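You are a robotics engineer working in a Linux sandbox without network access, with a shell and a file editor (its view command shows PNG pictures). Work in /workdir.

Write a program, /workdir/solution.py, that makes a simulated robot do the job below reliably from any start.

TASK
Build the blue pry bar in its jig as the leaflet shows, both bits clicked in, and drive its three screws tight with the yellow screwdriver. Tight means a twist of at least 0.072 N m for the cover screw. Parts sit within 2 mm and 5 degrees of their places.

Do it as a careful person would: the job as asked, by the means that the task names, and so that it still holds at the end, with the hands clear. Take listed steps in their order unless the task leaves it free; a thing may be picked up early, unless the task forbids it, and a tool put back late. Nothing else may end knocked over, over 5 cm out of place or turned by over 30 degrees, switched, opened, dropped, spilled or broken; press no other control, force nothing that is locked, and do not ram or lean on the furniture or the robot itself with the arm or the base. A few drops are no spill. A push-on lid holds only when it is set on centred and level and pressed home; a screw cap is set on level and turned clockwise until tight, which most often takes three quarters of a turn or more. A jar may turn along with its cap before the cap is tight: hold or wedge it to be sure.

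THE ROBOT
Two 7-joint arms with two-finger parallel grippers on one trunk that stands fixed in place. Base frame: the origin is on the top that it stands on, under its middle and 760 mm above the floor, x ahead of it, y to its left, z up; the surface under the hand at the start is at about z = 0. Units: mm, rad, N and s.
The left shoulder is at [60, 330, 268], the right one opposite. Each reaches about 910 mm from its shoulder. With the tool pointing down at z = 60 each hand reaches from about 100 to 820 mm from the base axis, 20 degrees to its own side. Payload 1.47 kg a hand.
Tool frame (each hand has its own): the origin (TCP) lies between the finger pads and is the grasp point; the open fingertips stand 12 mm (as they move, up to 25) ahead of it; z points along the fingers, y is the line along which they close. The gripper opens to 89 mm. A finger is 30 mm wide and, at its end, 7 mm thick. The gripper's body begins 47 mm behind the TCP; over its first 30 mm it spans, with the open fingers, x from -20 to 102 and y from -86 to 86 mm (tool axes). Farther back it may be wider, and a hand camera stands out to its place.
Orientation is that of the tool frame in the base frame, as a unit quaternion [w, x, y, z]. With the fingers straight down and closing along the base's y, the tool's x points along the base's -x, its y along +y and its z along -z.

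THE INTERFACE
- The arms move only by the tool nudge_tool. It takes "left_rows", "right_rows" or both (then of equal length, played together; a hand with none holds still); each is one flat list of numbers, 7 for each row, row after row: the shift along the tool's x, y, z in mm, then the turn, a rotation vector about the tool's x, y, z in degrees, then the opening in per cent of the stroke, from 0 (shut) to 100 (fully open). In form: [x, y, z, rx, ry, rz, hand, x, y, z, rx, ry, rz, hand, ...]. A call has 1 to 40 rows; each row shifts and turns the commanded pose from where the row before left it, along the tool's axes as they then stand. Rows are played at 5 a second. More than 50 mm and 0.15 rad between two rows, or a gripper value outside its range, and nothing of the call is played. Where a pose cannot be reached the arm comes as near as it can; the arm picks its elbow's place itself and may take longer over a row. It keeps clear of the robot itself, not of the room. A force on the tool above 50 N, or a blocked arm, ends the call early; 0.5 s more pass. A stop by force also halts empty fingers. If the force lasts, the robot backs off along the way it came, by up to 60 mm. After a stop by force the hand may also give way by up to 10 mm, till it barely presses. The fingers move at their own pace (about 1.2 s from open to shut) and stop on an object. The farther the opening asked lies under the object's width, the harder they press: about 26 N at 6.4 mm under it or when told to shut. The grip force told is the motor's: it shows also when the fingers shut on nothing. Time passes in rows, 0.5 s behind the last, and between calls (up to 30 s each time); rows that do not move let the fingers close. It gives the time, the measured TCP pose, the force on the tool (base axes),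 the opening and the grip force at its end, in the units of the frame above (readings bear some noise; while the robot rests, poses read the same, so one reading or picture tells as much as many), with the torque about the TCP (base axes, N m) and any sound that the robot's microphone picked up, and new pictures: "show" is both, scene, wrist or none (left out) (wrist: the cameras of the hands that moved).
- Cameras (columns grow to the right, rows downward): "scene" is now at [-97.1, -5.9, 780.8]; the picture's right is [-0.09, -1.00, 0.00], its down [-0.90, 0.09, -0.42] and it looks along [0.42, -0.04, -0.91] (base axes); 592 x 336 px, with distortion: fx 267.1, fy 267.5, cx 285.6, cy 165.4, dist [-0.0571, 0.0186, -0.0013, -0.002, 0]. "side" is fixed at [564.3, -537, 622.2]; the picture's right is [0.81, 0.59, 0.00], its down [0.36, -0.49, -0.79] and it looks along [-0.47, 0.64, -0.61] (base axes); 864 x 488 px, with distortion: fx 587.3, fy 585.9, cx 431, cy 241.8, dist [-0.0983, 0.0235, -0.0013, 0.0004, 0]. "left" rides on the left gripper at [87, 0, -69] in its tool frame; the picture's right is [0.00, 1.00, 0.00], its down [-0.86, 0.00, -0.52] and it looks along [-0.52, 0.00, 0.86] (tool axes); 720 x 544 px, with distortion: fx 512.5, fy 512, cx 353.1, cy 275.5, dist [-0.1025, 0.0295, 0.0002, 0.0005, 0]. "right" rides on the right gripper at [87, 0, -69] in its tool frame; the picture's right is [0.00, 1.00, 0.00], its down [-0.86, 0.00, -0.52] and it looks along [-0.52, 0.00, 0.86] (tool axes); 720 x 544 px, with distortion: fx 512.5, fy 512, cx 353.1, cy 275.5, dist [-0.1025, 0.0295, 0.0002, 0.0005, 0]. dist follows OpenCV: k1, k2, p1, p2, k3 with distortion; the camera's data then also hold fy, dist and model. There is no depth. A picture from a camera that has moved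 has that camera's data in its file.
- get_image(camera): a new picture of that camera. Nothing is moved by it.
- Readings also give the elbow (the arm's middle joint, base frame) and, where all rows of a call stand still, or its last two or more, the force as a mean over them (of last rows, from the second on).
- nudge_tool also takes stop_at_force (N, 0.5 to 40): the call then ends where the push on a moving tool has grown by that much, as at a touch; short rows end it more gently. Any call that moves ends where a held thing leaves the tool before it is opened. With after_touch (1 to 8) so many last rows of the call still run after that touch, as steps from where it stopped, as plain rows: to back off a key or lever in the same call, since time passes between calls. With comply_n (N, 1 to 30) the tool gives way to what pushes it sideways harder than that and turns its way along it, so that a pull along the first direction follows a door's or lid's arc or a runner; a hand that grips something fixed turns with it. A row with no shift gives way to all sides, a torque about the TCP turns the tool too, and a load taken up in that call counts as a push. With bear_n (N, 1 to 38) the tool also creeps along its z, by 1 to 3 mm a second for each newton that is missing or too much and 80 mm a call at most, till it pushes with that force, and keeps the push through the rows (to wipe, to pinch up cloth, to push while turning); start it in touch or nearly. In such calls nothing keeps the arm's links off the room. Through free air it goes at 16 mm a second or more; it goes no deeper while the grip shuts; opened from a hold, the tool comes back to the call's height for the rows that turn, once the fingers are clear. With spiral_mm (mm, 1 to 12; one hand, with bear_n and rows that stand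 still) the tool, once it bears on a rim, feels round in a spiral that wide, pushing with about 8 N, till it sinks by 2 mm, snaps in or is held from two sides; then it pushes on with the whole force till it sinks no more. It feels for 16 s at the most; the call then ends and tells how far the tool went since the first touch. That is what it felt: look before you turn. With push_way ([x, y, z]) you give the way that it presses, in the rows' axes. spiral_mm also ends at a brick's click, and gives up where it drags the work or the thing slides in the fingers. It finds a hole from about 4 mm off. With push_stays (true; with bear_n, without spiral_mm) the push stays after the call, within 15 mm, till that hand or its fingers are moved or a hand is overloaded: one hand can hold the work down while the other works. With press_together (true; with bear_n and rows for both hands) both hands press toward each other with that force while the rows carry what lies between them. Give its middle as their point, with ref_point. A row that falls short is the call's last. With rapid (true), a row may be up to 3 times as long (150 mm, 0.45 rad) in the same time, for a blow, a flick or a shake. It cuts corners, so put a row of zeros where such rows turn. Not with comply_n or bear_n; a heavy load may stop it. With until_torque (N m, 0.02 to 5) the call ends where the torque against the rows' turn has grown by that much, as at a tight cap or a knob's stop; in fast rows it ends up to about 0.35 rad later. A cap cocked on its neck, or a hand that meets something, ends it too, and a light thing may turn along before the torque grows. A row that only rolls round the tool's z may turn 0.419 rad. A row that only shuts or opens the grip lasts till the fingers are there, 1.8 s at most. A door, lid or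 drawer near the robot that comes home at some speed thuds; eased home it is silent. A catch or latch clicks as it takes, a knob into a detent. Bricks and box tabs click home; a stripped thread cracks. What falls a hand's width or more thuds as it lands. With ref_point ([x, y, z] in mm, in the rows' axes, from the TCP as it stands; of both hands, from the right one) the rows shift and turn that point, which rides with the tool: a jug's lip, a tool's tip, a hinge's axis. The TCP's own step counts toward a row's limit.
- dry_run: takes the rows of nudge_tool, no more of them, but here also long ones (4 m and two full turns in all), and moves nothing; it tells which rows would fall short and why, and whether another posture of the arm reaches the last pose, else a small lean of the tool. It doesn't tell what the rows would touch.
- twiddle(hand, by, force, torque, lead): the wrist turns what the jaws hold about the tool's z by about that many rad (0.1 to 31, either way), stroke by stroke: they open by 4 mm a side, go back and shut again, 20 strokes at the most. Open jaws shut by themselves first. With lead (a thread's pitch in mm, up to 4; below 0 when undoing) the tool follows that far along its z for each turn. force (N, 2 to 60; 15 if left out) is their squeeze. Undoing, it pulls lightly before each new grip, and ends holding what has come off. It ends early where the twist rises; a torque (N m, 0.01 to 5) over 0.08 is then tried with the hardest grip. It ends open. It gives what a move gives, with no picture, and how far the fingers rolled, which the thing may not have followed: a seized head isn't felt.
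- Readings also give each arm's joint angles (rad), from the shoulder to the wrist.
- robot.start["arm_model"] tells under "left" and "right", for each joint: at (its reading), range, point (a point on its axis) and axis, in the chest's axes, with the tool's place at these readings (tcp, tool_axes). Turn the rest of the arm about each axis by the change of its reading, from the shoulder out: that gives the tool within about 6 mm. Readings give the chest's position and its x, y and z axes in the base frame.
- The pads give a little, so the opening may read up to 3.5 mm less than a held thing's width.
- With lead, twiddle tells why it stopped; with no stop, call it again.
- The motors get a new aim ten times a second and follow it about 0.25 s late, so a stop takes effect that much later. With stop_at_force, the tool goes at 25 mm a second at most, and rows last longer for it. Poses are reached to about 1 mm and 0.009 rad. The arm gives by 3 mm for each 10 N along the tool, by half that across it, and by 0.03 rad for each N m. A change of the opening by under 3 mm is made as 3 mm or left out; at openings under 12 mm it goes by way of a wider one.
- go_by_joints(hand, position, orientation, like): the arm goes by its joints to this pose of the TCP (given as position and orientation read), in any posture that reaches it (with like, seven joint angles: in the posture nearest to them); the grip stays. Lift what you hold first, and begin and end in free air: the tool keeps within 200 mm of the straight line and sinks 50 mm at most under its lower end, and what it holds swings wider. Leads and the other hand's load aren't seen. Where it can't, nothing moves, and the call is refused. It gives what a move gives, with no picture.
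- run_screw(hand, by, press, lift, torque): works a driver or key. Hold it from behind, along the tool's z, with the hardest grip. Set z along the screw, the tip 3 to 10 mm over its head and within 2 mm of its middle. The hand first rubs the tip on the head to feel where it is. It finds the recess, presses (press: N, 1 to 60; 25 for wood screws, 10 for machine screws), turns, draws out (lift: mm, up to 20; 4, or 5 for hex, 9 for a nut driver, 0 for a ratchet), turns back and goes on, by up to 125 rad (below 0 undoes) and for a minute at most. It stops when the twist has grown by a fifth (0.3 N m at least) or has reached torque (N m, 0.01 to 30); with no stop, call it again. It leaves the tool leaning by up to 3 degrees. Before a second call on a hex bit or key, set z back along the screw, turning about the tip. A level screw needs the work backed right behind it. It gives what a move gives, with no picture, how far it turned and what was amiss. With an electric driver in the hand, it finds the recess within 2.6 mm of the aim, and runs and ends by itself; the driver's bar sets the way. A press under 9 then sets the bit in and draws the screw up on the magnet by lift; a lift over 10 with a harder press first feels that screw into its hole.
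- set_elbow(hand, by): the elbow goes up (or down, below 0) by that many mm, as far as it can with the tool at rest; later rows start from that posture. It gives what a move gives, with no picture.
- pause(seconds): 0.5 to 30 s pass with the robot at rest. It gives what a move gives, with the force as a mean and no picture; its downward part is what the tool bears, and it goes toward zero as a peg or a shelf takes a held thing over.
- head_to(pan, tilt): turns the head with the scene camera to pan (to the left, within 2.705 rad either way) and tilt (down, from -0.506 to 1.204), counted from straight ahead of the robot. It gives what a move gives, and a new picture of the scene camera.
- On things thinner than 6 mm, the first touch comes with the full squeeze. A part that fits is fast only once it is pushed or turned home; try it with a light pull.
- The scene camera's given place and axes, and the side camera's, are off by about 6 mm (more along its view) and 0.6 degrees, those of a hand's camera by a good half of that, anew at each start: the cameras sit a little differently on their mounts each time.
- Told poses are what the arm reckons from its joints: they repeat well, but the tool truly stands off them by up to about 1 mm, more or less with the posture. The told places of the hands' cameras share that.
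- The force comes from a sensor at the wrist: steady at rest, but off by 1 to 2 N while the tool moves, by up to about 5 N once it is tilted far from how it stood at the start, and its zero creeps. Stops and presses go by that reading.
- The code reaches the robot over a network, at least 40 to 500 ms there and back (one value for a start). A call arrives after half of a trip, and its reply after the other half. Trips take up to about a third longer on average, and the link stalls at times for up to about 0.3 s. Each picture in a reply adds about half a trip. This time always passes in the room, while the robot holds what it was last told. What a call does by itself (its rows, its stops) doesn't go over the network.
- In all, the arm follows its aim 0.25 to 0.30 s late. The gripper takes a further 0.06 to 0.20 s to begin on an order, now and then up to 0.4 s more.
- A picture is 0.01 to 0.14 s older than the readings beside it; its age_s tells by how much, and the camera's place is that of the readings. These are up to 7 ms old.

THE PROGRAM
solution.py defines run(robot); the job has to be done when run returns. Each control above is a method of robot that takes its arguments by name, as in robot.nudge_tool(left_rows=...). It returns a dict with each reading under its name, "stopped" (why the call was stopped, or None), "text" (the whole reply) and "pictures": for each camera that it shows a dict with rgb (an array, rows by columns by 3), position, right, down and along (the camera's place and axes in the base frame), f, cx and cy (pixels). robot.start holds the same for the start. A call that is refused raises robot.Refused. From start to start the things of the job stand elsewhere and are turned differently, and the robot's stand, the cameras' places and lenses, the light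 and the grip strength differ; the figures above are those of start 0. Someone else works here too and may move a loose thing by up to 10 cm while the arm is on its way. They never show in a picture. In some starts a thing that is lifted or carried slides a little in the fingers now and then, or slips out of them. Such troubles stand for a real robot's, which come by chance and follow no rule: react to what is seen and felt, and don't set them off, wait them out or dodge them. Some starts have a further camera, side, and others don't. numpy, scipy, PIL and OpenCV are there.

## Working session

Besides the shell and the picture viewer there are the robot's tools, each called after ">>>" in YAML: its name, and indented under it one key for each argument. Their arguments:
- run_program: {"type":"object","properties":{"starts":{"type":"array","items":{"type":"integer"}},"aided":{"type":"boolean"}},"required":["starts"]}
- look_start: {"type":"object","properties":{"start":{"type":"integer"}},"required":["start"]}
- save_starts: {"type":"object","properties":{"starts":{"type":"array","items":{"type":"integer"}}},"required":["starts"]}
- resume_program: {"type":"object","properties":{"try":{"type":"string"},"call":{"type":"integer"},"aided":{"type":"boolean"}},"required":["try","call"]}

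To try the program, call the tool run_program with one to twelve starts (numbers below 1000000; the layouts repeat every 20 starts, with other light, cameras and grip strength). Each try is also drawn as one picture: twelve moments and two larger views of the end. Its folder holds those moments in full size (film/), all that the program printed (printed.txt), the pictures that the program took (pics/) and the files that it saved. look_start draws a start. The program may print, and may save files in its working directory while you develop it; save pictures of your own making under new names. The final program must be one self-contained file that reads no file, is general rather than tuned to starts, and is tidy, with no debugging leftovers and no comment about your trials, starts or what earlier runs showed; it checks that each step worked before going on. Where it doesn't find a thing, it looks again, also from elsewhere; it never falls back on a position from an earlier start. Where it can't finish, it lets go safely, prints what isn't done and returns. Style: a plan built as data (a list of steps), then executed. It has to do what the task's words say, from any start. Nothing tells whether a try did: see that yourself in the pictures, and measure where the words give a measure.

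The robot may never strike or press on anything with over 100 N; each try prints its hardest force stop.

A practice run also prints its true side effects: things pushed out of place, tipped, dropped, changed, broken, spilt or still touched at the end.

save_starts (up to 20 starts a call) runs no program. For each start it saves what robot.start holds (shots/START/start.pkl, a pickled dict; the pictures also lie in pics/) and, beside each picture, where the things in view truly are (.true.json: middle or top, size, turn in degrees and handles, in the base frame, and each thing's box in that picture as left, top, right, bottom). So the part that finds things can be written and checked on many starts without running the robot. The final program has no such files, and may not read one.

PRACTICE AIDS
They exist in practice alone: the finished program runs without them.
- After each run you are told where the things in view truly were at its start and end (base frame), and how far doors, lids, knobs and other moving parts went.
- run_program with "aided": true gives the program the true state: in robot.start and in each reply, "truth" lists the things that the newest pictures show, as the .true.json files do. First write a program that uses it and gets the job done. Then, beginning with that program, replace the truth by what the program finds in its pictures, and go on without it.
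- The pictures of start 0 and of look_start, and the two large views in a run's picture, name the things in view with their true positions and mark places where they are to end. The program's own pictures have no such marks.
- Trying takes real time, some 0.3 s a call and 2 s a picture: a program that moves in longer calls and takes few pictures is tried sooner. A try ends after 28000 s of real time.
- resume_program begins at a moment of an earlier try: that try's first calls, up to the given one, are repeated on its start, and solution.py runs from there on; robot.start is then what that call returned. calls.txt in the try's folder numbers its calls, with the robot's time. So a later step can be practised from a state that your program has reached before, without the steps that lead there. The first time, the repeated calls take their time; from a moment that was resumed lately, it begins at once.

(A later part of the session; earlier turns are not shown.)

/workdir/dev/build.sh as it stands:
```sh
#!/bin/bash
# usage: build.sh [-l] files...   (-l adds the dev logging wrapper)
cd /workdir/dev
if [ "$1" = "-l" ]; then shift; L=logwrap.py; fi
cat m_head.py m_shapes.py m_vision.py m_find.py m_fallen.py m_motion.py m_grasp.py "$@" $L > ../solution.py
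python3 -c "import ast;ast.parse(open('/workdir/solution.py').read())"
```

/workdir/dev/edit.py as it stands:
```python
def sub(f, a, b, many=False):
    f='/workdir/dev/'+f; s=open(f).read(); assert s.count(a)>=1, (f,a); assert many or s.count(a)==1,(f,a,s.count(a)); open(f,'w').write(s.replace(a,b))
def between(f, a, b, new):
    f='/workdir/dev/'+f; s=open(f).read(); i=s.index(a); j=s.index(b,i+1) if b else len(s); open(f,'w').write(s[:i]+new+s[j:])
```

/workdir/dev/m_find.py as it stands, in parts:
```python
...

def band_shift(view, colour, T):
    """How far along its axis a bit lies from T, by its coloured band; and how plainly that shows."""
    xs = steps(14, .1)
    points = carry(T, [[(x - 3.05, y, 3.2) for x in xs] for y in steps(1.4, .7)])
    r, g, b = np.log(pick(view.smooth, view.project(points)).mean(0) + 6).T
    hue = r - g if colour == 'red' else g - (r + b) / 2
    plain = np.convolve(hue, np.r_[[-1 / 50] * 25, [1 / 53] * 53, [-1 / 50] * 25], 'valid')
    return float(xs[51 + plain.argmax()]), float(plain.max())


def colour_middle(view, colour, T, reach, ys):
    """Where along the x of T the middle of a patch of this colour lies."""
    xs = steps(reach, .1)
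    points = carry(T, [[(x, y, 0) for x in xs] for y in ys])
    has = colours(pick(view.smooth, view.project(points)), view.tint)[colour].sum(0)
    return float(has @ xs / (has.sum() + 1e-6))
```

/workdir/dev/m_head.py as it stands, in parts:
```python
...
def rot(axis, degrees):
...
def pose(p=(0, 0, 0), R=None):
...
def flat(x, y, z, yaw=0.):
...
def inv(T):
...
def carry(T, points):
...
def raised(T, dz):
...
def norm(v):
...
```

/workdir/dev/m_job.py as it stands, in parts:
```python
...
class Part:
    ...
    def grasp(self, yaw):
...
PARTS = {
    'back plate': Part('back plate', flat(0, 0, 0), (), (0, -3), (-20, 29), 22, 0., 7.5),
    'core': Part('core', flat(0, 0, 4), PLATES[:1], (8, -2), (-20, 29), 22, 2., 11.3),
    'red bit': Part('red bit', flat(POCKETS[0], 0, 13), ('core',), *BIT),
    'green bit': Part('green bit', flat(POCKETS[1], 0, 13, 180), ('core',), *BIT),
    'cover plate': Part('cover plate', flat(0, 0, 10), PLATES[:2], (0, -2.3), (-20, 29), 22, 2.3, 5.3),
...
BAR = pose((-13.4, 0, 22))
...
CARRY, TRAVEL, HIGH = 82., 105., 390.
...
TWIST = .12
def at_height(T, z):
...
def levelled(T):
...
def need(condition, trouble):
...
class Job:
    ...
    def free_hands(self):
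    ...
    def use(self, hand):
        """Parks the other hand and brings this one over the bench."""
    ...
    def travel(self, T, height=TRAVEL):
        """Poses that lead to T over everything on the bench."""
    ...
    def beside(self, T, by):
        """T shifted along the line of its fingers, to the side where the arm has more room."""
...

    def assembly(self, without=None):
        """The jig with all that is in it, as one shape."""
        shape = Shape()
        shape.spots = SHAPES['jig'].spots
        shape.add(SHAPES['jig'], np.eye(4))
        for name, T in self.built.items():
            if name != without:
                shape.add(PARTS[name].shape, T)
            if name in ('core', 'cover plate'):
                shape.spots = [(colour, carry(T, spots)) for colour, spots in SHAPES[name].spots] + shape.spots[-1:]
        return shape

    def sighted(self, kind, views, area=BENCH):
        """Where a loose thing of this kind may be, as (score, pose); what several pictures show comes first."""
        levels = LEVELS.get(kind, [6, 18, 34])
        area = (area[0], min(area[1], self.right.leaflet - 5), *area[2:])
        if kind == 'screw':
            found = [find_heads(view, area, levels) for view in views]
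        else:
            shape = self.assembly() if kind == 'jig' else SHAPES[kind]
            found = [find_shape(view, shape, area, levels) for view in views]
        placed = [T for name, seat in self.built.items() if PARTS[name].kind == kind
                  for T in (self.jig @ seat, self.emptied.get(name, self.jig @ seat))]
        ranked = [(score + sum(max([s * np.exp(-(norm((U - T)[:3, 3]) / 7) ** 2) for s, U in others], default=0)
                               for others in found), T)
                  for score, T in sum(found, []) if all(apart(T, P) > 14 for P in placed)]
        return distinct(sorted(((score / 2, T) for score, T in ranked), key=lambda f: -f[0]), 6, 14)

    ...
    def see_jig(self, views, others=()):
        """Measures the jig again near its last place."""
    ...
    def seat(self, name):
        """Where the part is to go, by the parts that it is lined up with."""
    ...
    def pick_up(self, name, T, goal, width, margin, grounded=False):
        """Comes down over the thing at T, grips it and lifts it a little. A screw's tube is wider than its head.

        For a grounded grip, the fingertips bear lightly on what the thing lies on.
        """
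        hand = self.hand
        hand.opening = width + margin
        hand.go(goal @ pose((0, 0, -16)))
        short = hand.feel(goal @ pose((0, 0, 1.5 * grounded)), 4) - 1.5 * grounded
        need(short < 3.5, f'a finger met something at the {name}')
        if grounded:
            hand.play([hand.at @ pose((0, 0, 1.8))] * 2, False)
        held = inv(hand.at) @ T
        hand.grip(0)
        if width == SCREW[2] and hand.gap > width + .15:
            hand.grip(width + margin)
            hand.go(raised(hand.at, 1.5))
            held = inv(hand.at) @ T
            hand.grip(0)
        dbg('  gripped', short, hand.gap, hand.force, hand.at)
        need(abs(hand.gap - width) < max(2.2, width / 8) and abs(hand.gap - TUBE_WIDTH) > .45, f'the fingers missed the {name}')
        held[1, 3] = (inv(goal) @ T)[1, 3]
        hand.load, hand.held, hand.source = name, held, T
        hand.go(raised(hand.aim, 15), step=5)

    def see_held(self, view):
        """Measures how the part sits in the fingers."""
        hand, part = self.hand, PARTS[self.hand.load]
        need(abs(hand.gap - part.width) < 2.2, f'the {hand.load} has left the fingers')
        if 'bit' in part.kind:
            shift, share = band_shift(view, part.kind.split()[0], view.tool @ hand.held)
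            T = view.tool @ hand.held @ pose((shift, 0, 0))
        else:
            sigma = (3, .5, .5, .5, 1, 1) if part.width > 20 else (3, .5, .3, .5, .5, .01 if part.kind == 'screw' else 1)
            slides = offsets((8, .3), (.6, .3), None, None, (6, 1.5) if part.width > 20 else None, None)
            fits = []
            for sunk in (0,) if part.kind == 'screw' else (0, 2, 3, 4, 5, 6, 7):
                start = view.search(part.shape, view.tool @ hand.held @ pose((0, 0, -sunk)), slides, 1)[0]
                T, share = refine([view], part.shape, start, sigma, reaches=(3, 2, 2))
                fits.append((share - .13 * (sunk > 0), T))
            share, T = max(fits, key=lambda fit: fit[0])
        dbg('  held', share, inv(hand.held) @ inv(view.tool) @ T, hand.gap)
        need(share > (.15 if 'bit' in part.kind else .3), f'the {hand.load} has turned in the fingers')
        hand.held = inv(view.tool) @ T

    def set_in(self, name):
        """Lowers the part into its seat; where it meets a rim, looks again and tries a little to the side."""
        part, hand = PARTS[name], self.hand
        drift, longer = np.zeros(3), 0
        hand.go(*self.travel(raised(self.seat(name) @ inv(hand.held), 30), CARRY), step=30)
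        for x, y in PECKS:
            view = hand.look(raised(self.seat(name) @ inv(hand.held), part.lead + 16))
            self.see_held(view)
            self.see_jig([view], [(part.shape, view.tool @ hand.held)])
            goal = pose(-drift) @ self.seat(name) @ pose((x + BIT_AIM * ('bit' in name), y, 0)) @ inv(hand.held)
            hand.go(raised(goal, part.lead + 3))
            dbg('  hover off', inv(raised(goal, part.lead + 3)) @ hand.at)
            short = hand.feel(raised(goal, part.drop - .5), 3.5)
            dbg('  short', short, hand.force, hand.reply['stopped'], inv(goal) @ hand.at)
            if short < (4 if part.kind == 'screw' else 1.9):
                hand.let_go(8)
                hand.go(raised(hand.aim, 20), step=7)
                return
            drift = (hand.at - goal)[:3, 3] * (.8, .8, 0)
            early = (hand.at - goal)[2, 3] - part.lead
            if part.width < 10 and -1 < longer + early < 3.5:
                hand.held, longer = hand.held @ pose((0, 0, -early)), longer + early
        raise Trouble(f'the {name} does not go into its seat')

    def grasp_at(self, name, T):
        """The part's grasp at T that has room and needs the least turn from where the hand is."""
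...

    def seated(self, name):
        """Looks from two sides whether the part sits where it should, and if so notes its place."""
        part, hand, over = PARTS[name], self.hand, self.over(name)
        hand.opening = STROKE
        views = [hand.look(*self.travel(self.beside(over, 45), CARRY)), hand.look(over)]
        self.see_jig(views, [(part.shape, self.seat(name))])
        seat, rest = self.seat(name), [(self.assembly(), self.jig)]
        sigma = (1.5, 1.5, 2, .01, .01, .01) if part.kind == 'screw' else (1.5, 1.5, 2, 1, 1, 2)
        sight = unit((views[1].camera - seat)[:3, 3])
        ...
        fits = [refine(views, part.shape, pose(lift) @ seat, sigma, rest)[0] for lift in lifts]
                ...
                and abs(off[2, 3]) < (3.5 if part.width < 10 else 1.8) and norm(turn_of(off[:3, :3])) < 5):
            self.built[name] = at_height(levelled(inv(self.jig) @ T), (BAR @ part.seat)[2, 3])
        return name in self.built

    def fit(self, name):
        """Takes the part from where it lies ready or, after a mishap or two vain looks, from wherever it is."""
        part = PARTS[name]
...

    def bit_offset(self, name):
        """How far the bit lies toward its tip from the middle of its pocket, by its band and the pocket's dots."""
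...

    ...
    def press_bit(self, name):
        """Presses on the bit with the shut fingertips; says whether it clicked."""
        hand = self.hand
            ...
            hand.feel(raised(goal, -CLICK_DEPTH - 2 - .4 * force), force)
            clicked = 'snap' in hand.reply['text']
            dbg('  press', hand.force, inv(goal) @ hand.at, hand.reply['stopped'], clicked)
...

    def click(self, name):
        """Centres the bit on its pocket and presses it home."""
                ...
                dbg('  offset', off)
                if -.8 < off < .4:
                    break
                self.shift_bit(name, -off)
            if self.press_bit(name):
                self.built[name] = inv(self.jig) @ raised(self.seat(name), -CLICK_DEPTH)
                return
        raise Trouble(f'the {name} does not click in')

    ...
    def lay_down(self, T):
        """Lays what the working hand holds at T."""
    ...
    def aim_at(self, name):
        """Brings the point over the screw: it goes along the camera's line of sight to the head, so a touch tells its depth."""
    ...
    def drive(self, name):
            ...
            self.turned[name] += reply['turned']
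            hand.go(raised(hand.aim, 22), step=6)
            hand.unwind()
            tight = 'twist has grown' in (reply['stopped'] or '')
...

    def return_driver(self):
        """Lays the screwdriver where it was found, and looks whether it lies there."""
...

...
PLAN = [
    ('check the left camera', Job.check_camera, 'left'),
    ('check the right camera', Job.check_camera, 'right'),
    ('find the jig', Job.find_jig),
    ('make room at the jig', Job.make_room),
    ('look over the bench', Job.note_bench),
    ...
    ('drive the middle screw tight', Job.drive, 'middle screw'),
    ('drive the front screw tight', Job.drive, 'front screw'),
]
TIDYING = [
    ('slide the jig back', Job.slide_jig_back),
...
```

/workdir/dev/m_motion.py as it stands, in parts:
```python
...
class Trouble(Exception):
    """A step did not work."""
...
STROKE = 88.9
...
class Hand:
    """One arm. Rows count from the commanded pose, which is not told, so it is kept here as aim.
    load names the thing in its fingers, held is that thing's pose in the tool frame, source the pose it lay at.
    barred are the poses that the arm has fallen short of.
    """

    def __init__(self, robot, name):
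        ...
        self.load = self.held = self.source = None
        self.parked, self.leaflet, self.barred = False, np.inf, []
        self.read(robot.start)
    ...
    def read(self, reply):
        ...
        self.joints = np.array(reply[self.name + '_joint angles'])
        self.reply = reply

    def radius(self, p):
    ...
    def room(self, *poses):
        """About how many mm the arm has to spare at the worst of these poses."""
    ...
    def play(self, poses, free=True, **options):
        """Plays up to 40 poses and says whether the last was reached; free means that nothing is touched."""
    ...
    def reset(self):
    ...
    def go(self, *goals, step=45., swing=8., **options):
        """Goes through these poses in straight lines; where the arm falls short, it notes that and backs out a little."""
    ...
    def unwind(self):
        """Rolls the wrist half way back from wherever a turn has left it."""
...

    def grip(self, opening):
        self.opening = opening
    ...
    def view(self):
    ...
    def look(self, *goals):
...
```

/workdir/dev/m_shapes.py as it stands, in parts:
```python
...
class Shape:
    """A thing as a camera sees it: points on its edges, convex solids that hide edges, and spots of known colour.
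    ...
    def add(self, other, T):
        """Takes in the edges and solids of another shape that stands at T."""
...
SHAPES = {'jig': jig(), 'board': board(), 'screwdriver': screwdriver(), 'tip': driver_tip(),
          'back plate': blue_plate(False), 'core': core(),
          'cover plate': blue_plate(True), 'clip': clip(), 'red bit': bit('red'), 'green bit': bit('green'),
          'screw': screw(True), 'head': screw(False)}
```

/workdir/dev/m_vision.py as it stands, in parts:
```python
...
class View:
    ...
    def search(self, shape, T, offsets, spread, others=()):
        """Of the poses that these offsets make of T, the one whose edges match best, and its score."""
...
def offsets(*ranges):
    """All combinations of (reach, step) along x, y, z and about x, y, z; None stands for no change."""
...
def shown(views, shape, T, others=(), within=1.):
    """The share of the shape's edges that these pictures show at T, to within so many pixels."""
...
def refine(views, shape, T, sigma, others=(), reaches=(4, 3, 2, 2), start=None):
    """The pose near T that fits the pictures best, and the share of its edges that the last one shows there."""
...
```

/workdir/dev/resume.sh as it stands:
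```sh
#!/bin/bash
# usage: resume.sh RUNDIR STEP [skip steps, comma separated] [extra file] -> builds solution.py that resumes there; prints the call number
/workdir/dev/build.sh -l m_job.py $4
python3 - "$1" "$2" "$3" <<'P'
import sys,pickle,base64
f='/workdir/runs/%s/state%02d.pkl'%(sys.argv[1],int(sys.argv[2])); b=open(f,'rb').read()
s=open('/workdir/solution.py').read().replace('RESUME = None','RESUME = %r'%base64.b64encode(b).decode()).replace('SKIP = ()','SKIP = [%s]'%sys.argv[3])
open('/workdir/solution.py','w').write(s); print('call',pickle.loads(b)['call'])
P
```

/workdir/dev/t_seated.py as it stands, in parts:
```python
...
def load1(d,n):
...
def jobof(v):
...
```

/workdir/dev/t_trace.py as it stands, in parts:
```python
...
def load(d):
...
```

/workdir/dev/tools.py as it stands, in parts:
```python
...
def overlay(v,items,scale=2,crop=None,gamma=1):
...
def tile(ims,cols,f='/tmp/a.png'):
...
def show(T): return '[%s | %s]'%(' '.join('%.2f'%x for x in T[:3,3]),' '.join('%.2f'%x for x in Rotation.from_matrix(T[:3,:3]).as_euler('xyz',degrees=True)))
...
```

```bash
cd /workdir && grep -h "== step\|HEARD" runs/03[2379]_*/dbg.txt | awk '/== step/{s=$4} /HEARD/{$1="";$2=""; print s,$0}' | sort | uniq -c | sort -k2 -n | cut -c1-90; sed -n 314,320p runs/039_start427/calls.txt | cut -c1-200
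cat > dev/x_out.py <<'EOF'


VARIANT = 'plain'
def run(robot):
    hand = Hand(robot, 'right'); hand.opening = 0
    def note(tag):
        r = hand.reply
        things = [(t['name'][-11:], t['centre'], t['tilt']) for t in r.get('truth') or [] if t['name'] in ('pry bar cover plate', 'cover screw')]
        print(tag, hand.at[:3, 3].round(1).tolist(), hand.force.tolist(), r['right_wrist_torque'], things[:1], max(things[1:], key=lambda t: -t[1][1], default=None))
    note('start')
    hand.play([hand.aim], False, show='wrist'); note('still')
    if VARIANT == 'plain':
        hand.go(raised(hand.aim, 22), step=6, show='wrist'); note('raised')
    if VARIANT == 'slow':
        for dz in (1.5, 1.5, 1.5, 1.5, 3, 3, 10):
            hand.go(raised(hand.aim, dz), step=6, show='wrist'); note('raised')
    hand.unwind(); hand.play([hand.aim], False, show='wrist'); note('unwound')
EOF
dev/build.sh m_job.py x_out.py
```

```text
     27 8   heard: snap
      1 9   heard: snap
     26 10   heard: snap
      1 14   heard: thud
      1 19   heard: thud
314 1212.5 s nudge_tool
315 1214.0 s nudge_tool
316 1256.6 s run_screw
317 1258.6 s nudge_tool
318 1260.7 s nudge_tool
319 1262.9 s nudge_tool
320 1265.0 s nudge_tool
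```

>>> resume_program:
  try: "039_start427"
  call: 316
  aided: true

```text
start 427: the program ran to its end; ended at 1264 s after 4 calls; force stops 0; side effects: pb driver is still touched; picture: runs/040_start427/film.png
truly, at the start (base frame, mm): pry bar jig middle [206.0, -150.0, 15.0], turned -100.0 degrees; pry bar back plate middle [242.0, 164.0, 24.0], turned -92.0 degrees; pry bar core middle [283.0, 157.0, 19.0], turned -92.0 degrees; pry bar cover plate middle [325.0, 162.0, 17.0], turned -92.0 degrees; pocket clip middle [202.0, 234.0, 19.0], turned -92.0 degrees; red banded bit middle [200.0, 180.0, 19.0], turned -92.0 degrees; green banded bit middle [199.0, 149.0, 19.0], turned -92.0 degrees; cover screw middle [198.0, 116.0, 18.0], turned -92.0 degrees; cover screw middle [197.0, 88.0, 18.0], turned -92.0 degrees; cover screw middle [196.0, 60.0, 18.0], turned -92.0 degrees; pry bar leaflet middle [475.0, 0.0, 133.0], turned -90.0 degrees; cross screwdriver middle [319.0, -170.0, 15.0], turned -103.0 degrees; steel parts dish middle [360.0, 405.0, 21.0], turned -90.0 degrees; parts board middle [262.0, 158.0, 11.0], turned -92.0 degrees; vernier calliper middle [219.0, 452.0, 3.0], turned -90.0 degrees; threadlocker cap middle [585.0, -330.0, 67.0], turned -80.0 degrees
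truly, at the end (base frame, mm): pry bar jig middle [206.0, -150.0, 15.0], turned -100.0 degrees; pry bar back plate middle [208.0, -140.0, 31.0], turned -100.0 degrees; pry bar core middle [206.0, -154.0, 31.0], turned -100.0 degrees; pry bar cover plate middle [208.0, -140.0, 35.0], turned -100.0 degrees; pocket clip middle [216.0, -95.0, 38.0], turned -100.0 degrees; red banded bit middle [206.0, -150.0, 32.0], turned -100.0 degrees; green banded bit middle [201.0, -179.0, 33.0], turned -100.0 degrees; cover screw middle [196.0, -210.0, 34.0], turned 142.0 degrees; cover screw middle [210.0, -129.0, 32.0], turned 143.0 degrees; cover screw middle [219.0, -76.0, 32.0], turned 143.0 degrees; cross screwdriver middle [198.0, -203.0, 161.0], turned 41.0 degrees; cross screwdriver middle [304.0, -385.0, 11.0], turned 3.0 degrees; flat screwdriver middle [309.0, -435.0, 11.0], turned -2.0 degrees; magnetic bit handle middle [294.0, -485.0, 11.0], turned 1.0 degrees; pry bar leaflet middle [475.0, 0.0, 133.0], turned -90.0 degrees; parts board middle [262.0, 157.0, 11.0], turned -92.0 degrees
truly, parts that move: calliper slide slides from 0 (shut) to 100 (open) mm: -0 at the start, -0 to -0 on the way, -0 at the end; kitchen scale tare button slides from 0 (shut) to 2 (open) mm: -0 at the start, -0 to -0 on the way, -0 at the end
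start [194.1, -207.7, 196.8] [0.3, -0.1, 0.5] [0.11, -0.05, 0.01] [('cover plate', [208.0, -137.0, 33.0], 0)] ('cover screw', [195.0, -206.0, 31.0], 0)
still [194.1, -207.6, 196.8] [0.3, -0.4, -0.1] [0.07, -0.06, 0.01] [('cover plate', [208.0, -137.0, 33.0], 0)] ('cover screw', [195.0, -206.0, 31.0], 0)
raised [194.3, -206.3, 218.8] [0.7, -0.3, -2.9] [0.1, 0.06, 0.01] [('cover plate', [208.0, -139.0, 45.0], 8)] ('cover screw', [195.0, -207.0, 52.0], 8)
unwound [193.3, -207.3, 219.3] [0.1, -0.6, -1.2] [0.1, 0.02, 0.03] [('cover plate', [208.0, -140.0, 35.0], 1)] ('cover screw', [196.0, -210.0, 34.0], 1)
```

```bash
cd /workdir && cat > dev/x_out.py <<'EOF'


def run(robot):
    hand = Hand(robot, 'right'); hand.opening = 0
    def note(tag):
        r = hand.reply
        things = [(t['name'][-11:], t['centre'], t['tilt'], t['yaw']) for t in r.get('truth') or [] if t['name'] in ('pry bar cover plate', 'cover screw')]
        print(tag, hand.at[:3, 3].round(1).tolist(), hand.force.tolist(), r['right_wrist_torque'], things[:1], max(things[1:], key=lambda t: -t[1][1], default=None))
    tip = np.array([-3.5, -1.5, 162.])
    def back(a): return hand.aim @ pose(tip) @ pose(R=rot('z', -a)) @ pose(-tip)
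    note('start')
    hand.go(back(5), show='wrist'); note('back 5')
    for dz in (3, 3, 16):
        hand.go(raised(hand.aim, dz), step=6, show='wrist'); note('raised')
    hand.unwind(); hand.play([hand.aim], False, show='wrist'); note('unwound')
EOF
dev/build.sh m_job.py x_out.py
```

```text
(no output)
```

>>> resume_program:
  try: "039_start427"
  call: 316
  aided: true

```text
start 427: the program ran to its end; ended at 1270 s after 6 calls; force stops 0; side effects: pb driver is still touched; picture: runs/041_start427/film.png
truly, at the start (base frame, mm): pry bar jig middle [206.0, -150.0, 15.0], turned -100.0 degrees; pry bar back plate middle [242.0, 164.0, 24.0], turned -92.0 degrees; pry bar core middle [283.0, 157.0, 19.0], turned -92.0 degrees; pry bar cover plate middle [325.0, 162.0, 17.0], turned -92.0 degrees; pocket clip middle [202.0, 234.0, 19.0], turned -92.0 degrees; red banded bit middle [200.0, 180.0, 19.0], turned -92.0 degrees; green banded bit middle [199.0, 149.0, 19.0], turned -92.0 degrees; cover screw middle [198.0, 116.0, 18.0], turned -92.0 degrees; cover screw middle [197.0, 88.0, 18.0], turned -92.0 degrees; cover screw middle [196.0, 60.0, 18.0], turned -92.0 degrees; pry bar leaflet middle [475.0, 0.0, 133.0], turned -90.0 degrees; cross screwdriver middle [319.0, -170.0, 15.0], turned -103.0 degrees; steel parts dish middle [360.0, 405.0, 21.0], turned -90.0 degrees; parts board middle [262.0, 158.0, 11.0], turned -92.0 degrees; vernier calliper middle [219.0, 452.0, 3.0], turned -90.0 degrees; threadlocker cap middle [585.0, -330.0, 67.0], turned -80.0 degrees
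truly, at the end (base frame, mm): pry bar jig middle [206.0, -150.0, 15.0], turned -100.0 degrees; pry bar back plate middle [208.0, -137.0, 30.0], turned -100.0 degrees; pry bar core middle [206.0, -150.0, 29.0], turned -100.0 degrees; pry bar cover plate middle [208.0, -137.0, 33.0], turned -100.0 degrees; pocket clip middle [216.0, -92.0, 38.0], turned -100.0 degrees; red banded bit middle [206.0, -146.0, 30.0], turned -100.0 degrees; green banded bit middle [201.0, -176.0, 30.0], turned -100.0 degrees; cover screw middle [196.0, -206.0, 31.0], turned 146.0 degrees; cover screw middle [210.0, -125.0, 31.0], turned 142.0 degrees; cover screw middle [220.0, -72.0, 32.0], turned 143.0 degrees; cross screwdriver middle [200.0, -202.0, 160.0], turned 60.0 degrees; cross screwdriver middle [304.0, -385.0, 11.0], turned 3.0 degrees; flat screwdriver middle [309.0, -435.0, 11.0], turned -2.0 degrees; magnetic bit handle middle [294.0, -485.0, 11.0], turned 1.0 degrees; pry bar leaflet middle [475.0, 0.0, 133.0], turned -90.0 degrees; left cross screw middle [276.0, -564.0, 18.0], turned -84.0 degrees
start [196.0, -206.4, 198.9] [0.3, -0.2, 0.1] [0.05, -0.01, 0.0] [('cover plate', [208.0, -137.0, 33.0], 0, -100.0)] ('cover screw', [195.0, -206.0, 31.0], 0, 141.0)
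back 5 [196.1, -206.4, 198.8] [0.2, -0.5, -0.5] [0.12, 0.01, -0.02] [('cover plate', [208.0, -137.0, 33.0], 0, -100.0)] ('cover screw', [196.0, -207.0, 31.0], 0, 146.0)
raised [196.2, -206.4, 200.9] [0.4, -0.4, -3.0] [0.16, 0.01, 0.01] [('cover plate', [208.0, -137.0, 34.0], 1, -100.0)] ('cover screw', [195.0, -207.0, 33.0], 1, 146.0)
raised [196.3, -206.3, 204.7] [0.2, -0.7, -1.5] [0.13, 0.02, 0.04] [('cover plate', [208.0, -137.0, 33.0], 0, -100.0)] ('cover screw', [196.0, -206.0, 31.0], 0, 146.0)
raised [196.0, -206.5, 220.4] [0.4, -0.5, -1.1] [0.1, 0.05, 0.03] [('cover plate', [208.0, -137.0, 33.0], 0, -100.0)] ('cover screw', [196.0, -206.0, 31.0], 0, 146.0)
unwound [196.2, -206.5, 220.9] [0.1, -0.7, -1.1] [0.12, 0.01, 0.04] [('cover plate', [208.0, -137.0, 33.0], 0, -100.0)] ('cover screw', [196.0, -206.0, 31.0], 0, 146.0)
```

```bash
cd /workdir && grep -n "assembly(" dev/m_job.py | grep -v "assembly()" ; cat > /tmp/fix5.py <<'EOF'
exec(open('/workdir/dev/edit.py').read())
# ---- snaps
sub('m_motion.py', "    barred are the poses that the arm has fallen short of.\n", "    barred are the poses that the arm has fallen short of; snapped is set once a snap has been heard.\n")
sub('m_motion.py', "self.parked, self.leaflet, self.barred = False, np.inf, []", "self.parked, self.snapped, self.leaflet, self.barred = False, False, np.inf, []")
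sub('m_motion.py', "        self.reply = reply\n", "        self.reply, self.snapped = reply, self.snapped or 'snap' in reply['text']\n")
sub('m_motion.py', "    def grip(self, opening):", '''    def draw_out(self, height):
        """Rises with a rocking twist, so that a tip does not stick in its recess and lift the work."""
        self.go(*(raised(self.aim, dz) @ flat(0, 0, 0, twist) for dz in (1.5, 3, 4.5) for twist in (-1, -1, 1, 1) * 2),
                raised(self.aim, height), step=6)

    def grip(self, opening):''')
sub('m_job.py', "            hand.go(raised(hand.aim, 22), step=6)\n", "            hand.draw_out(22)\n")
between('m_job.py', "    def see_held(self", "    def set_in(self", '''    def see_held(self, view):
        """Measures how the part sits in the fingers; a bit is hidden by them, and is centred later."""
        hand, part = self.hand, PARTS[self.hand.load]
        need(abs(hand.gap - part.width) < 2.2, f'the {hand.load} has left the fingers')
        if 'bit' in part.kind:
            return
        sigma = (3, .5, .5, .5, 1, 1) if part.width > 20 else (3, .5, .3, .5, .5, .01 if part.kind == 'screw' else 1)
        slides = offsets((8, .3), (.6, .3), None, None, (6, 1.5) if part.width > 20 else None, None)
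        fits = []
        for sunk in (0,) if part.kind == 'screw' else (0, 2, 3, 4, 5, 6, 7):
            start = view.search(part.shape, view.tool @ hand.held @ pose((0, 0, -sunk)), slides, 1)[0]
            T, share = refine([view], part.shape, start, sigma, reaches=(3, 2, 2))
            fits.append((share - .13 * (sunk > 0), T))
        share, T = max(fits, key=lambda fit: fit[0])
        dbg('  held', share, inv(hand.held) @ inv(view.tool) @ T, hand.gap)
        need(share > .3, f'the {hand.load} has turned in the fingers')
        hand.held = inv(view.tool) @ T

''')
between('m_find.py', "def band_shift(", "def colour_middle(", "")
between('m_job.py', "    def seated(self", "        self.see_jig(views, [(part.shape, self.seat(name))])", '''    def inspect(self, name):
        """Two pictures of the part's seat, from the side and from above."""
        hand, over = self.hand, self.over(name)
        hand.opening = STROKE
        return [hand.look(*self.travel(self.beside(over, 45), CARRY)), hand.look(over)]

    def seated(self, name):
        """Looks whether the part sits where it should, and if so notes its place; a bit may have clicked in already."""
        part, views = PARTS[name], self.inspect(name)
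''')
sub('m_job.py', '''            self.built[name] = at_height(levelled(inv(self.jig) @ T), (BAR @ part.seat)[2, 3])
        return name in self.built
''', '''            self.built[name] = at_height(levelled(inv(self.jig) @ T), (BAR @ part.seat)[2, 3])
        elif 'bit' in name and self.snapped():
            self.built[name] = inv(self.jig) @ seat
        return name in self.built
''')
sub('m_job.py', "    def bit_offset(self", '''    def snapped(self):
        return self.left.snapped or self.right.snapped

    def bit_offset(self''')
sub('m_job.py', '''        """Presses on the bit with the shut fingertips; says whether it clicked."""''', '''        """Presses on the bit with the shut fingertips, harder if it does not click."""''')
between('m_job.py', "            clicked = 'snap'", "    def click(self", '''            dbg('  press', hand.force, inv(goal) @ hand.at, bool(hand.reply['stopped']), self.snapped())
            if self.snapped():
                break
        hand.go(raised(goal, 25), step=8)

''')
sub('m_job.py', "                if -.8 < off < .4:\n", "                if -.8 < off < .4 or self.snapped():\n")
sub('m_job.py', '''            if self.press_bit(name):
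''', '''            self.press_bit(name)
            if self.snapped():
                self.left.snapped = self.right.snapped = False
''')
sub('m_job.py', "        hand.load, hand.held, hand.source = name, held, T\n", "        hand.load, hand.held, hand.source = name, held, T\n        self.left.snapped = self.right.snapped = False\n")
# ---- the finished bar
between('m_job.py', "    def assembly(self", "    def sighted(self", '''    def assembly(self, with_jig=True):
        """All that is in the jig, as one shape in the jig's frame."""
        shape = Shape()
        shape.spots = SHAPES['jig'].spots
        if with_jig:
            shape.add(SHAPES['jig'], np.eye(4))
        for name, T in self.built.items():
            shape.add(PARTS[name].shape, T)
            if name in ('core', 'cover plate'):
                shape.spots = [(colour, carry(T, spots)) for colour, spots in SHAPES[name].spots] + shape.spots[-1:]
        return shape

''')
sub('m_job.py', "    def return_driver(self):", '''    def see_bar(self, views):
        """Measures the jig and the finished bar apart; gives the pose of the jig that would go with the bar."""
        bar, jig = self.assembly(False), SHAPES['jig']
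        start = views[-1].search(jig, self.jig, offsets((6, .7), (6, .7), None, None, None, (3, .5)), 2, [(bar, self.jig)])[0]
        self.jig, share = refine(views, jig, at_height(levelled(start), 0), (3, 3, 1.5, .2, .2, 2), [(bar, self.jig)])
        need(share > .3, 'the jig is not where it was')
        shifts = offsets((8, .7), (5, .7), None, None, None, (4, .5))
        starts = [self.jig] + [views[-1].search(bar, raised(self.jig, dz), shifts, 2)[0] for dz in (0, 2, 5)]
        fits = [refine(views, bar, T, (3, 3, 3, 2, 2, 2), [(jig, self.jig)])[0] for T in starts]
        score, T = max(((shown(views, bar, T, [(jig, self.jig)]), T) for T in fits), key=lambda fit: fit[0])
        dbg('  bar', share, score, inv(self.jig) @ T)
        need(score > .3, 'the bar is not in the jig')
        return T

    def check_bar(self):
        """Looks whether the bar still lies down in its jig, and lays it in again if it has come to rest on a post."""
        name, ends = 'cover plate', carry(BAR, [(-80, 0, 13), (80, 0, 13)])
        self.use(max(self.free_hands(), key=lambda hand: max(hand.room(self.seat(name) @ PARTS[name].grasp(yaw)) for yaw in (0, 180))))
        for _ in range(3):
            T = self.see_bar(self.inspect(name))
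            if norm(carry(T, ends) - carry(self.jig, ends)).max() < 1.8:
                return
            self.pick_up(name, T @ self.built[name], self.grasp_at(name, T @ self.built[name]), PARTS[name].width, 10)
            self.lay_down(self.jig @ self.built[name])
        raise Trouble('the bar does not lie down in its jig')

    def return_driver(self):''')
sub('m_job.py', "    ('drive the front screw tight', Job.drive, 'front screw'),\n", "    ('drive the front screw tight', Job.drive, 'front screw'),\n    ('see that the bar lies down in its jig', Job.check_bar),\n")
EOF
python3 /tmp/fix5.py && cat > dev/t_bar.py <<'EOF'
exec(open('/workdir/dev/t_seated.py').read().split('if __name__')[0])
def dbg(*a): print(*[show(x) if isinstance(x,np.ndarray) else '%.2f'%x if isinstance(x,float) else x for x in a],end=' ')
ends=carry(BAR,[(-80,0,13),(80,0,13)])
for d in sorted(sum((glob.glob('/workdir/runs/%s_*'%a) for a in sys.argv[1:]),[])):
    txt=open(d+'/dbg.txt').read(); m=re.search(r'#(\d+) +placed[^\n]*\n#\d+ == step 17',txt)
    if not m: continue
    n=int(m[1]); views=[load1(d,n-1),load1(d,n)]; j=jobof(views[1]); t=time.process_time(); print(d[-3:],end=' ')
    T=j.see_bar(views); print(norm(carry(T,ends)-carry(j.jig,ends)).round(1),'%.1fs'%(time.process_time()-t))
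EOF
OMP_NUM_THREADS=1 timeout 500 python3 -u dev/t_bar.py 033 037 039
```

```text
181:    def assembly(self, without=None):
132   bar 0.76 0.69 [1.19 -0.47 -1.57 | -0.76 -0.47 -0.07] [2.5 1.4] 1.6s
137   bar 0.92 0.69 [-0.11 0.01 -0.20 | 0.65 0.22 -0.49] [0.4 1.1] 1.7s
402   bar 0.89 0.70 [0.25 0.45 -0.23 | 0.44 0.26 -0.31] [0.8 0.7] 1.6s
404   bar 0.80 0.63 [1.06 -0.64 -2.29 | -0.10 -1.32 0.43] [4.6 0.8] 1.5s
412   bar 0.69 0.72 [2.09 0.87 0.56 | 0.86 0.08 0.15] [2.3 2.2] 1.6s
415   bar 0.89 0.70 [1.44 -0.12 0.06 | 0.23 0.13 -0.38] [1.6 1.7] 1.5s
419   bar 0.89 0.62 [-0.43 0.59 0.76 | 0.54 0.40 -0.19] [1.5 0.4] 1.5s
420   bar 0.86 0.70 [0.35 0.73 -0.41 | -0.16 -0.35 0.00] [1.3 0.8] 1.5s
421   bar 0.92 0.74 [0.02 0.29 -0.18 | 0.16 0.69 -0.06] [1.1 1.1] 1.6s
423   bar 0.91 0.68 [-0.02 0.68 0.25 | 1.50 0.06 -0.12] [0.3 0.4] 1.7s
425   bar 0.83 0.67 [-0.08 -0.33 -0.61 | -0.18 0.32 -0.30] [0.3 1.1] 1.6s
426   bar 0.87 0.67 [0.81 -0.10 0.50 | 0.45 0.44 0.25] [1.8 1.1] 1.6s
427   bar 0.88 0.68 [0.04 0.05 -0.58 | 0.49 0.07 -0.04] [0.5 0.7] 1.6s
428   bar 0.85 0.72 [0.27 -0.08 -0.65 | -0.54 -0.14 -0.02] [0.9 0.6] 1.5s
```

```bash
cd /workdir && cat > dev/t_bar.py <<'EOF'
exec(open('/workdir/dev/t_seated.py').read().split('if __name__')[0])
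def dbg(*a): print(*[show(x) if isinstance(x,np.ndarray) else '%.2f'%x if isinstance(x,float) else x for x in a],end=' ')
ends=carry(BAR,[(-80,0,13),(80,0,13)])
for d in sorted(sum((glob.glob('/workdir/runs/%s_*'%a) for a in sys.argv[1:]),[])):
    txt=open(d+'/dbg.txt').read(); m=re.search(r'#(\d+) +placed[^\n]*\n#\d+ == step 12',txt)
    if not m: continue
    n=int(m[1]); views=[load1(d,n-1),load1(d,n)]; j=jobof(views[1]); st=pickle.load(open(d+'/state12.pkl','rb')); j.built=st['job']['built']
    if 'cover plate' not in j.built: continue
    t=time.process_time(); print(d[-3:],end=' ')
    T=j.see_bar(views); print(norm(carry(T,ends)-carry(j.jig,ends)).round(1),show(inv(BAR@PARTS['cover plate'].seat)@j.built['cover plate'])[:12], round(carry(inv(j.jig),views[1].camera[:3,3])[0]))
    if d[-3:]=='425': tile([overlay(v,[(SHAPES['jig'],j.jig),(j.assembly(False),T)],1) for v in views],2)
EOF
OMP_NUM_THREADS=1 timeout 500 python3 -u dev/t_bar.py 033 037 039
```

```text
132   bar 0.78 0.74 [0.20 0.58 -0.04 | 0.80 0.23 0.09] [0.5 0.5] [-0.05 -0.06 71
133   bar 0.89 0.79 [0.06 -0.10 -0.73 | -0.10 -0.52 0.17] [1.6 0.3] [-0.30 -0.23 -98
134   bar 0.88 0.80 [-0.16 0.65 -0.43 | 0.73 -0.19 0.07] [0.8 0.5] [-0.22 -0.03 -101
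137   bar 0.88 0.77 [0.03 0.77 -0.38 | 0.93 0.21 0.03] [0.2 0.7] [-0.57 0.12  70
402   bar 0.81 0.79 [0.00 0.26 -0.19 | 0.33 -0.18 0.10] [0.5 0.2] [-0.57 -0.09 73
404   bar 0.85 0.71 [-0.07 -0.23 -0.47 | -0.37 0.30 -0.07] [0.2 0.8] [-0.30 0.11  74
410   bar 0.83 0.72 [-0.10 -0.19 -0.14 | -0.39 0.06 -0.21] [0.4 0.3] [-0.60 0.15  -101
412   bar 0.82 0.71 [1.75 0.30 1.46 | 0.68 -0.48 -0.08] [1.6 2.5] [0.07 -0.26  74
414   bar 0.86 0.75 [-0.32 0.40 -0.47 | 0.26 -0.21 0.07] [0.9 0.6] [-0.26 0.26  -102
415   bar 0.88 0.78 [-0.10 0.04 -0.39 | 0.15 0.27 -0.08] [0.1 0.7] [-0.51 -0.22 77
418   bar 0.88 0.69 [-0.18 -0.94 -0.28 | -1.60 -0.04 0.08] [0.4 0.4] [-0.33 0.07  -103
419   bar 0.77 0.63 [-3.18 -0.50 3.34 | -0.93 1.54 0.11] [6.2 2.8] [-0.17 -0.48 70
420   bar 0.89 0.75 [0.25 0.02 -0.77 | 0.17 -0.39 -0.01] [1.4 0.3] [-0.69 -0.60 -100
421   bar 0.90 0.80 [-0.39 -0.37 -0.67 | -0.66 0.47 -0.06] [0.2 1.2] [0.32 0.03 0 73
423   bar 0.88 0.77 [-0.20 0.11 -0.28 | 0.15 0.05 -0.10] [0.3 0.4] [-0.62 0.06  -101
425   bar 0.85 0.74 [-0.04 0.15 -0.43 | 0.25 0.08 -0.03] [0.3 0.5] [0.48 0.05 0 75
426   bar 0.81 0.72 [-0.14 0.02 -0.77 | 0.24 0.57 -0.03] [0.3 1.5] [-0.47 0.45  73
427   bar 0.83 0.77 [-0.03 0.80 -0.54 | 1.40 -0.02 -0.02] [0.6 0.5] [-0.30 -0.33 -93
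428   bar 0.84 0.72 [-0.20 0.69 -0.27 | 0.99 0.00 -0.00] [0.3 0.4] [0.05 0.29 0 -101
```

```bash
cd /workdir && cat > /tmp/fix6.py <<'EOF'
exec(open('/workdir/dev/edit.py').read())
sub('m_job.py', "        score, T = max(((shown(views, bar, T, [(jig, self.jig)]), T) for T in fits), key=lambda fit: fit[0])\n",
 "        score, T = max(((shown(views, bar, T, [(jig, self.jig)]) + .04 * (T is fits[0]), T) for T in fits), key=lambda fit: fit[0])\n")
sub('m_job.py', '''        for _ in range(3):
            T = self.see_bar(self.inspect(name))
            if norm(carry(T, ends) - carry(self.jig, ends)).max() < 1.8:
''', '''        for within in (1.9, 2.4, 2.9):
            T = self.see_bar(self.inspect(name))
            if norm(carry(T, ends) - carry(self.jig, ends)).max() < within:
''')
EOF
python3 /tmp/fix6.py; cat > dev/x_out.py <<'EOF'


def _trial(job, name):
    robot, hand = job.robot, job.right
    hand.read(robot.start); hand.reset(); job.turned[name] = 30
    def note(tag):
        r = hand.reply
        t = {t['name']: t for t in r.get('truth') or []}
        s = min((t for t in r.get('truth') or [] if t['name'] == 'cover screw'), key=lambda t: t['centre'][1], default=None)
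        dbg('NOTE', tag, hand.at[2, 3], hand.force[2], s and (s['centre'][2], s['tilt'], s['yaw']))
    def out():
        hand.play([hand.aim], False, show='wrist'); note('in')
        z = hand.aim
        hand.go(raised(z, 1.5), show='wrist'); note('1.5')
        for dz in (1.5, 3, 4.5):
            hand.go(*(raised(z, dz) @ flat(0, 0, 0, a) for a in (-1, -1, 1, 1) * 2), show='wrist'); note('rocked %s' % dz)
        hand.go(raised(z, 22), step=6, show='wrist'); note('up')
        hand.unwind()
    out()
    for k in range(7):
        job.aim_at(name)
        reply = robot.run_screw(hand='right', by=-1.2 if k % 2 == 0 and k < 6 else 60, press=10, lift=4, torque=TWIST if k % 2 or k == 6 else .4)
        hand.read(reply); hand.reset(); dbg('  turned', reply['turned'], reply['stopped'])
        out()
    # put the bar on the post on purpose
    job.use(job.left); hand = job.left; name = 'cover plate'
    T = job.see_bar(job.inspect(name))
    job.pick_up(name, T @ job.built[name], job.grasp_at(name, T @ job.built[name]), 22, 10)
    job.lay_down(job.jig @ pose((3.5, 0, 0)) @ job.built[name])
PLAN[19] = ('trial', _trial, 'front screw')
EOF
dev/resume.sh 039_start427 19 "" x_out.py
```

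```text
call 283
```

>>> resume_program:
  try: "039_start427"
  call: 316
  aided: true

```text
start 427: the program ran to its end; ended at 1833 s after 168 calls; force stops 0; side effects: none; picture: runs/042_start427/film.png
truly, at the start (base frame, mm): pry bar jig middle [206.0, -150.0, 15.0], turned -100.0 degrees; pry bar back plate middle [242.0, 164.0, 24.0], turned -92.0 degrees; pry bar core middle [283.0, 157.0, 19.0], turned -92.0 degrees; pry bar cover plate middle [325.0, 162.0, 17.0], turned -92.0 degrees; pocket clip middle [202.0, 234.0, 19.0], turned -92.0 degrees; red banded bit middle [200.0, 180.0, 19.0], turned -92.0 degrees; green banded bit middle [199.0, 149.0, 19.0], turned -92.0 degrees; cover screw middle [198.0, 116.0, 18.0], turned -92.0 degrees; cover screw middle [197.0, 88.0, 18.0], turned -92.0 degrees; cover screw middle [196.0, 60.0, 18.0], turned -92.0 degrees; pry bar leaflet middle [475.0, 0.0, 133.0], turned -90.0 degrees; cross screwdriver middle [319.0, -170.0, 15.0], turned -103.0 degrees; steel parts dish middle [360.0, 405.0, 21.0], turned -90.0 degrees; parts board middle [262.0, 158.0, 11.0], turned -92.0 degrees; vernier calliper middle [219.0, 452.0, 3.0], turned -90.0 degrees; threadlocker cap middle [585.0, -330.0, 67.0], turned -80.0 degrees
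truly, at the end (base frame, mm): pry bar jig middle [206.0, -150.0, 15.0], turned -100.0 degrees; pry bar back plate middle [208.0, -136.0, 30.0], turned -100.0 degrees; pry bar core middle [206.0, -150.0, 29.0], turned -100.0 degrees; pry bar cover plate middle [208.0, -136.0, 33.0], turned -100.0 degrees; pocket clip middle [216.0, -91.0, 38.0], turned -100.0 degrees; red banded bit middle [206.0, -146.0, 30.0], turned -100.0 degrees; green banded bit middle [201.0, -175.0, 30.0], turned -100.0 degrees; cover screw middle [196.0, -206.0, 31.0], turned 142.0 degrees; cover screw middle [210.0, -125.0, 31.0], turned 143.0 degrees; cover screw middle [220.0, -72.0, 32.0], turned 143.0 degrees
truly, parts that move: kitchen scale tare button slides from 0 (shut) to 2 (open) mm: -0 at the start, -0 to -0 on the way, -0 at the end; calliper slide slides from 0 (shut) to 100 (open) mm: -0 at the start, -0 to -0 on the way, -0 at the end
The pry bar is built.
```

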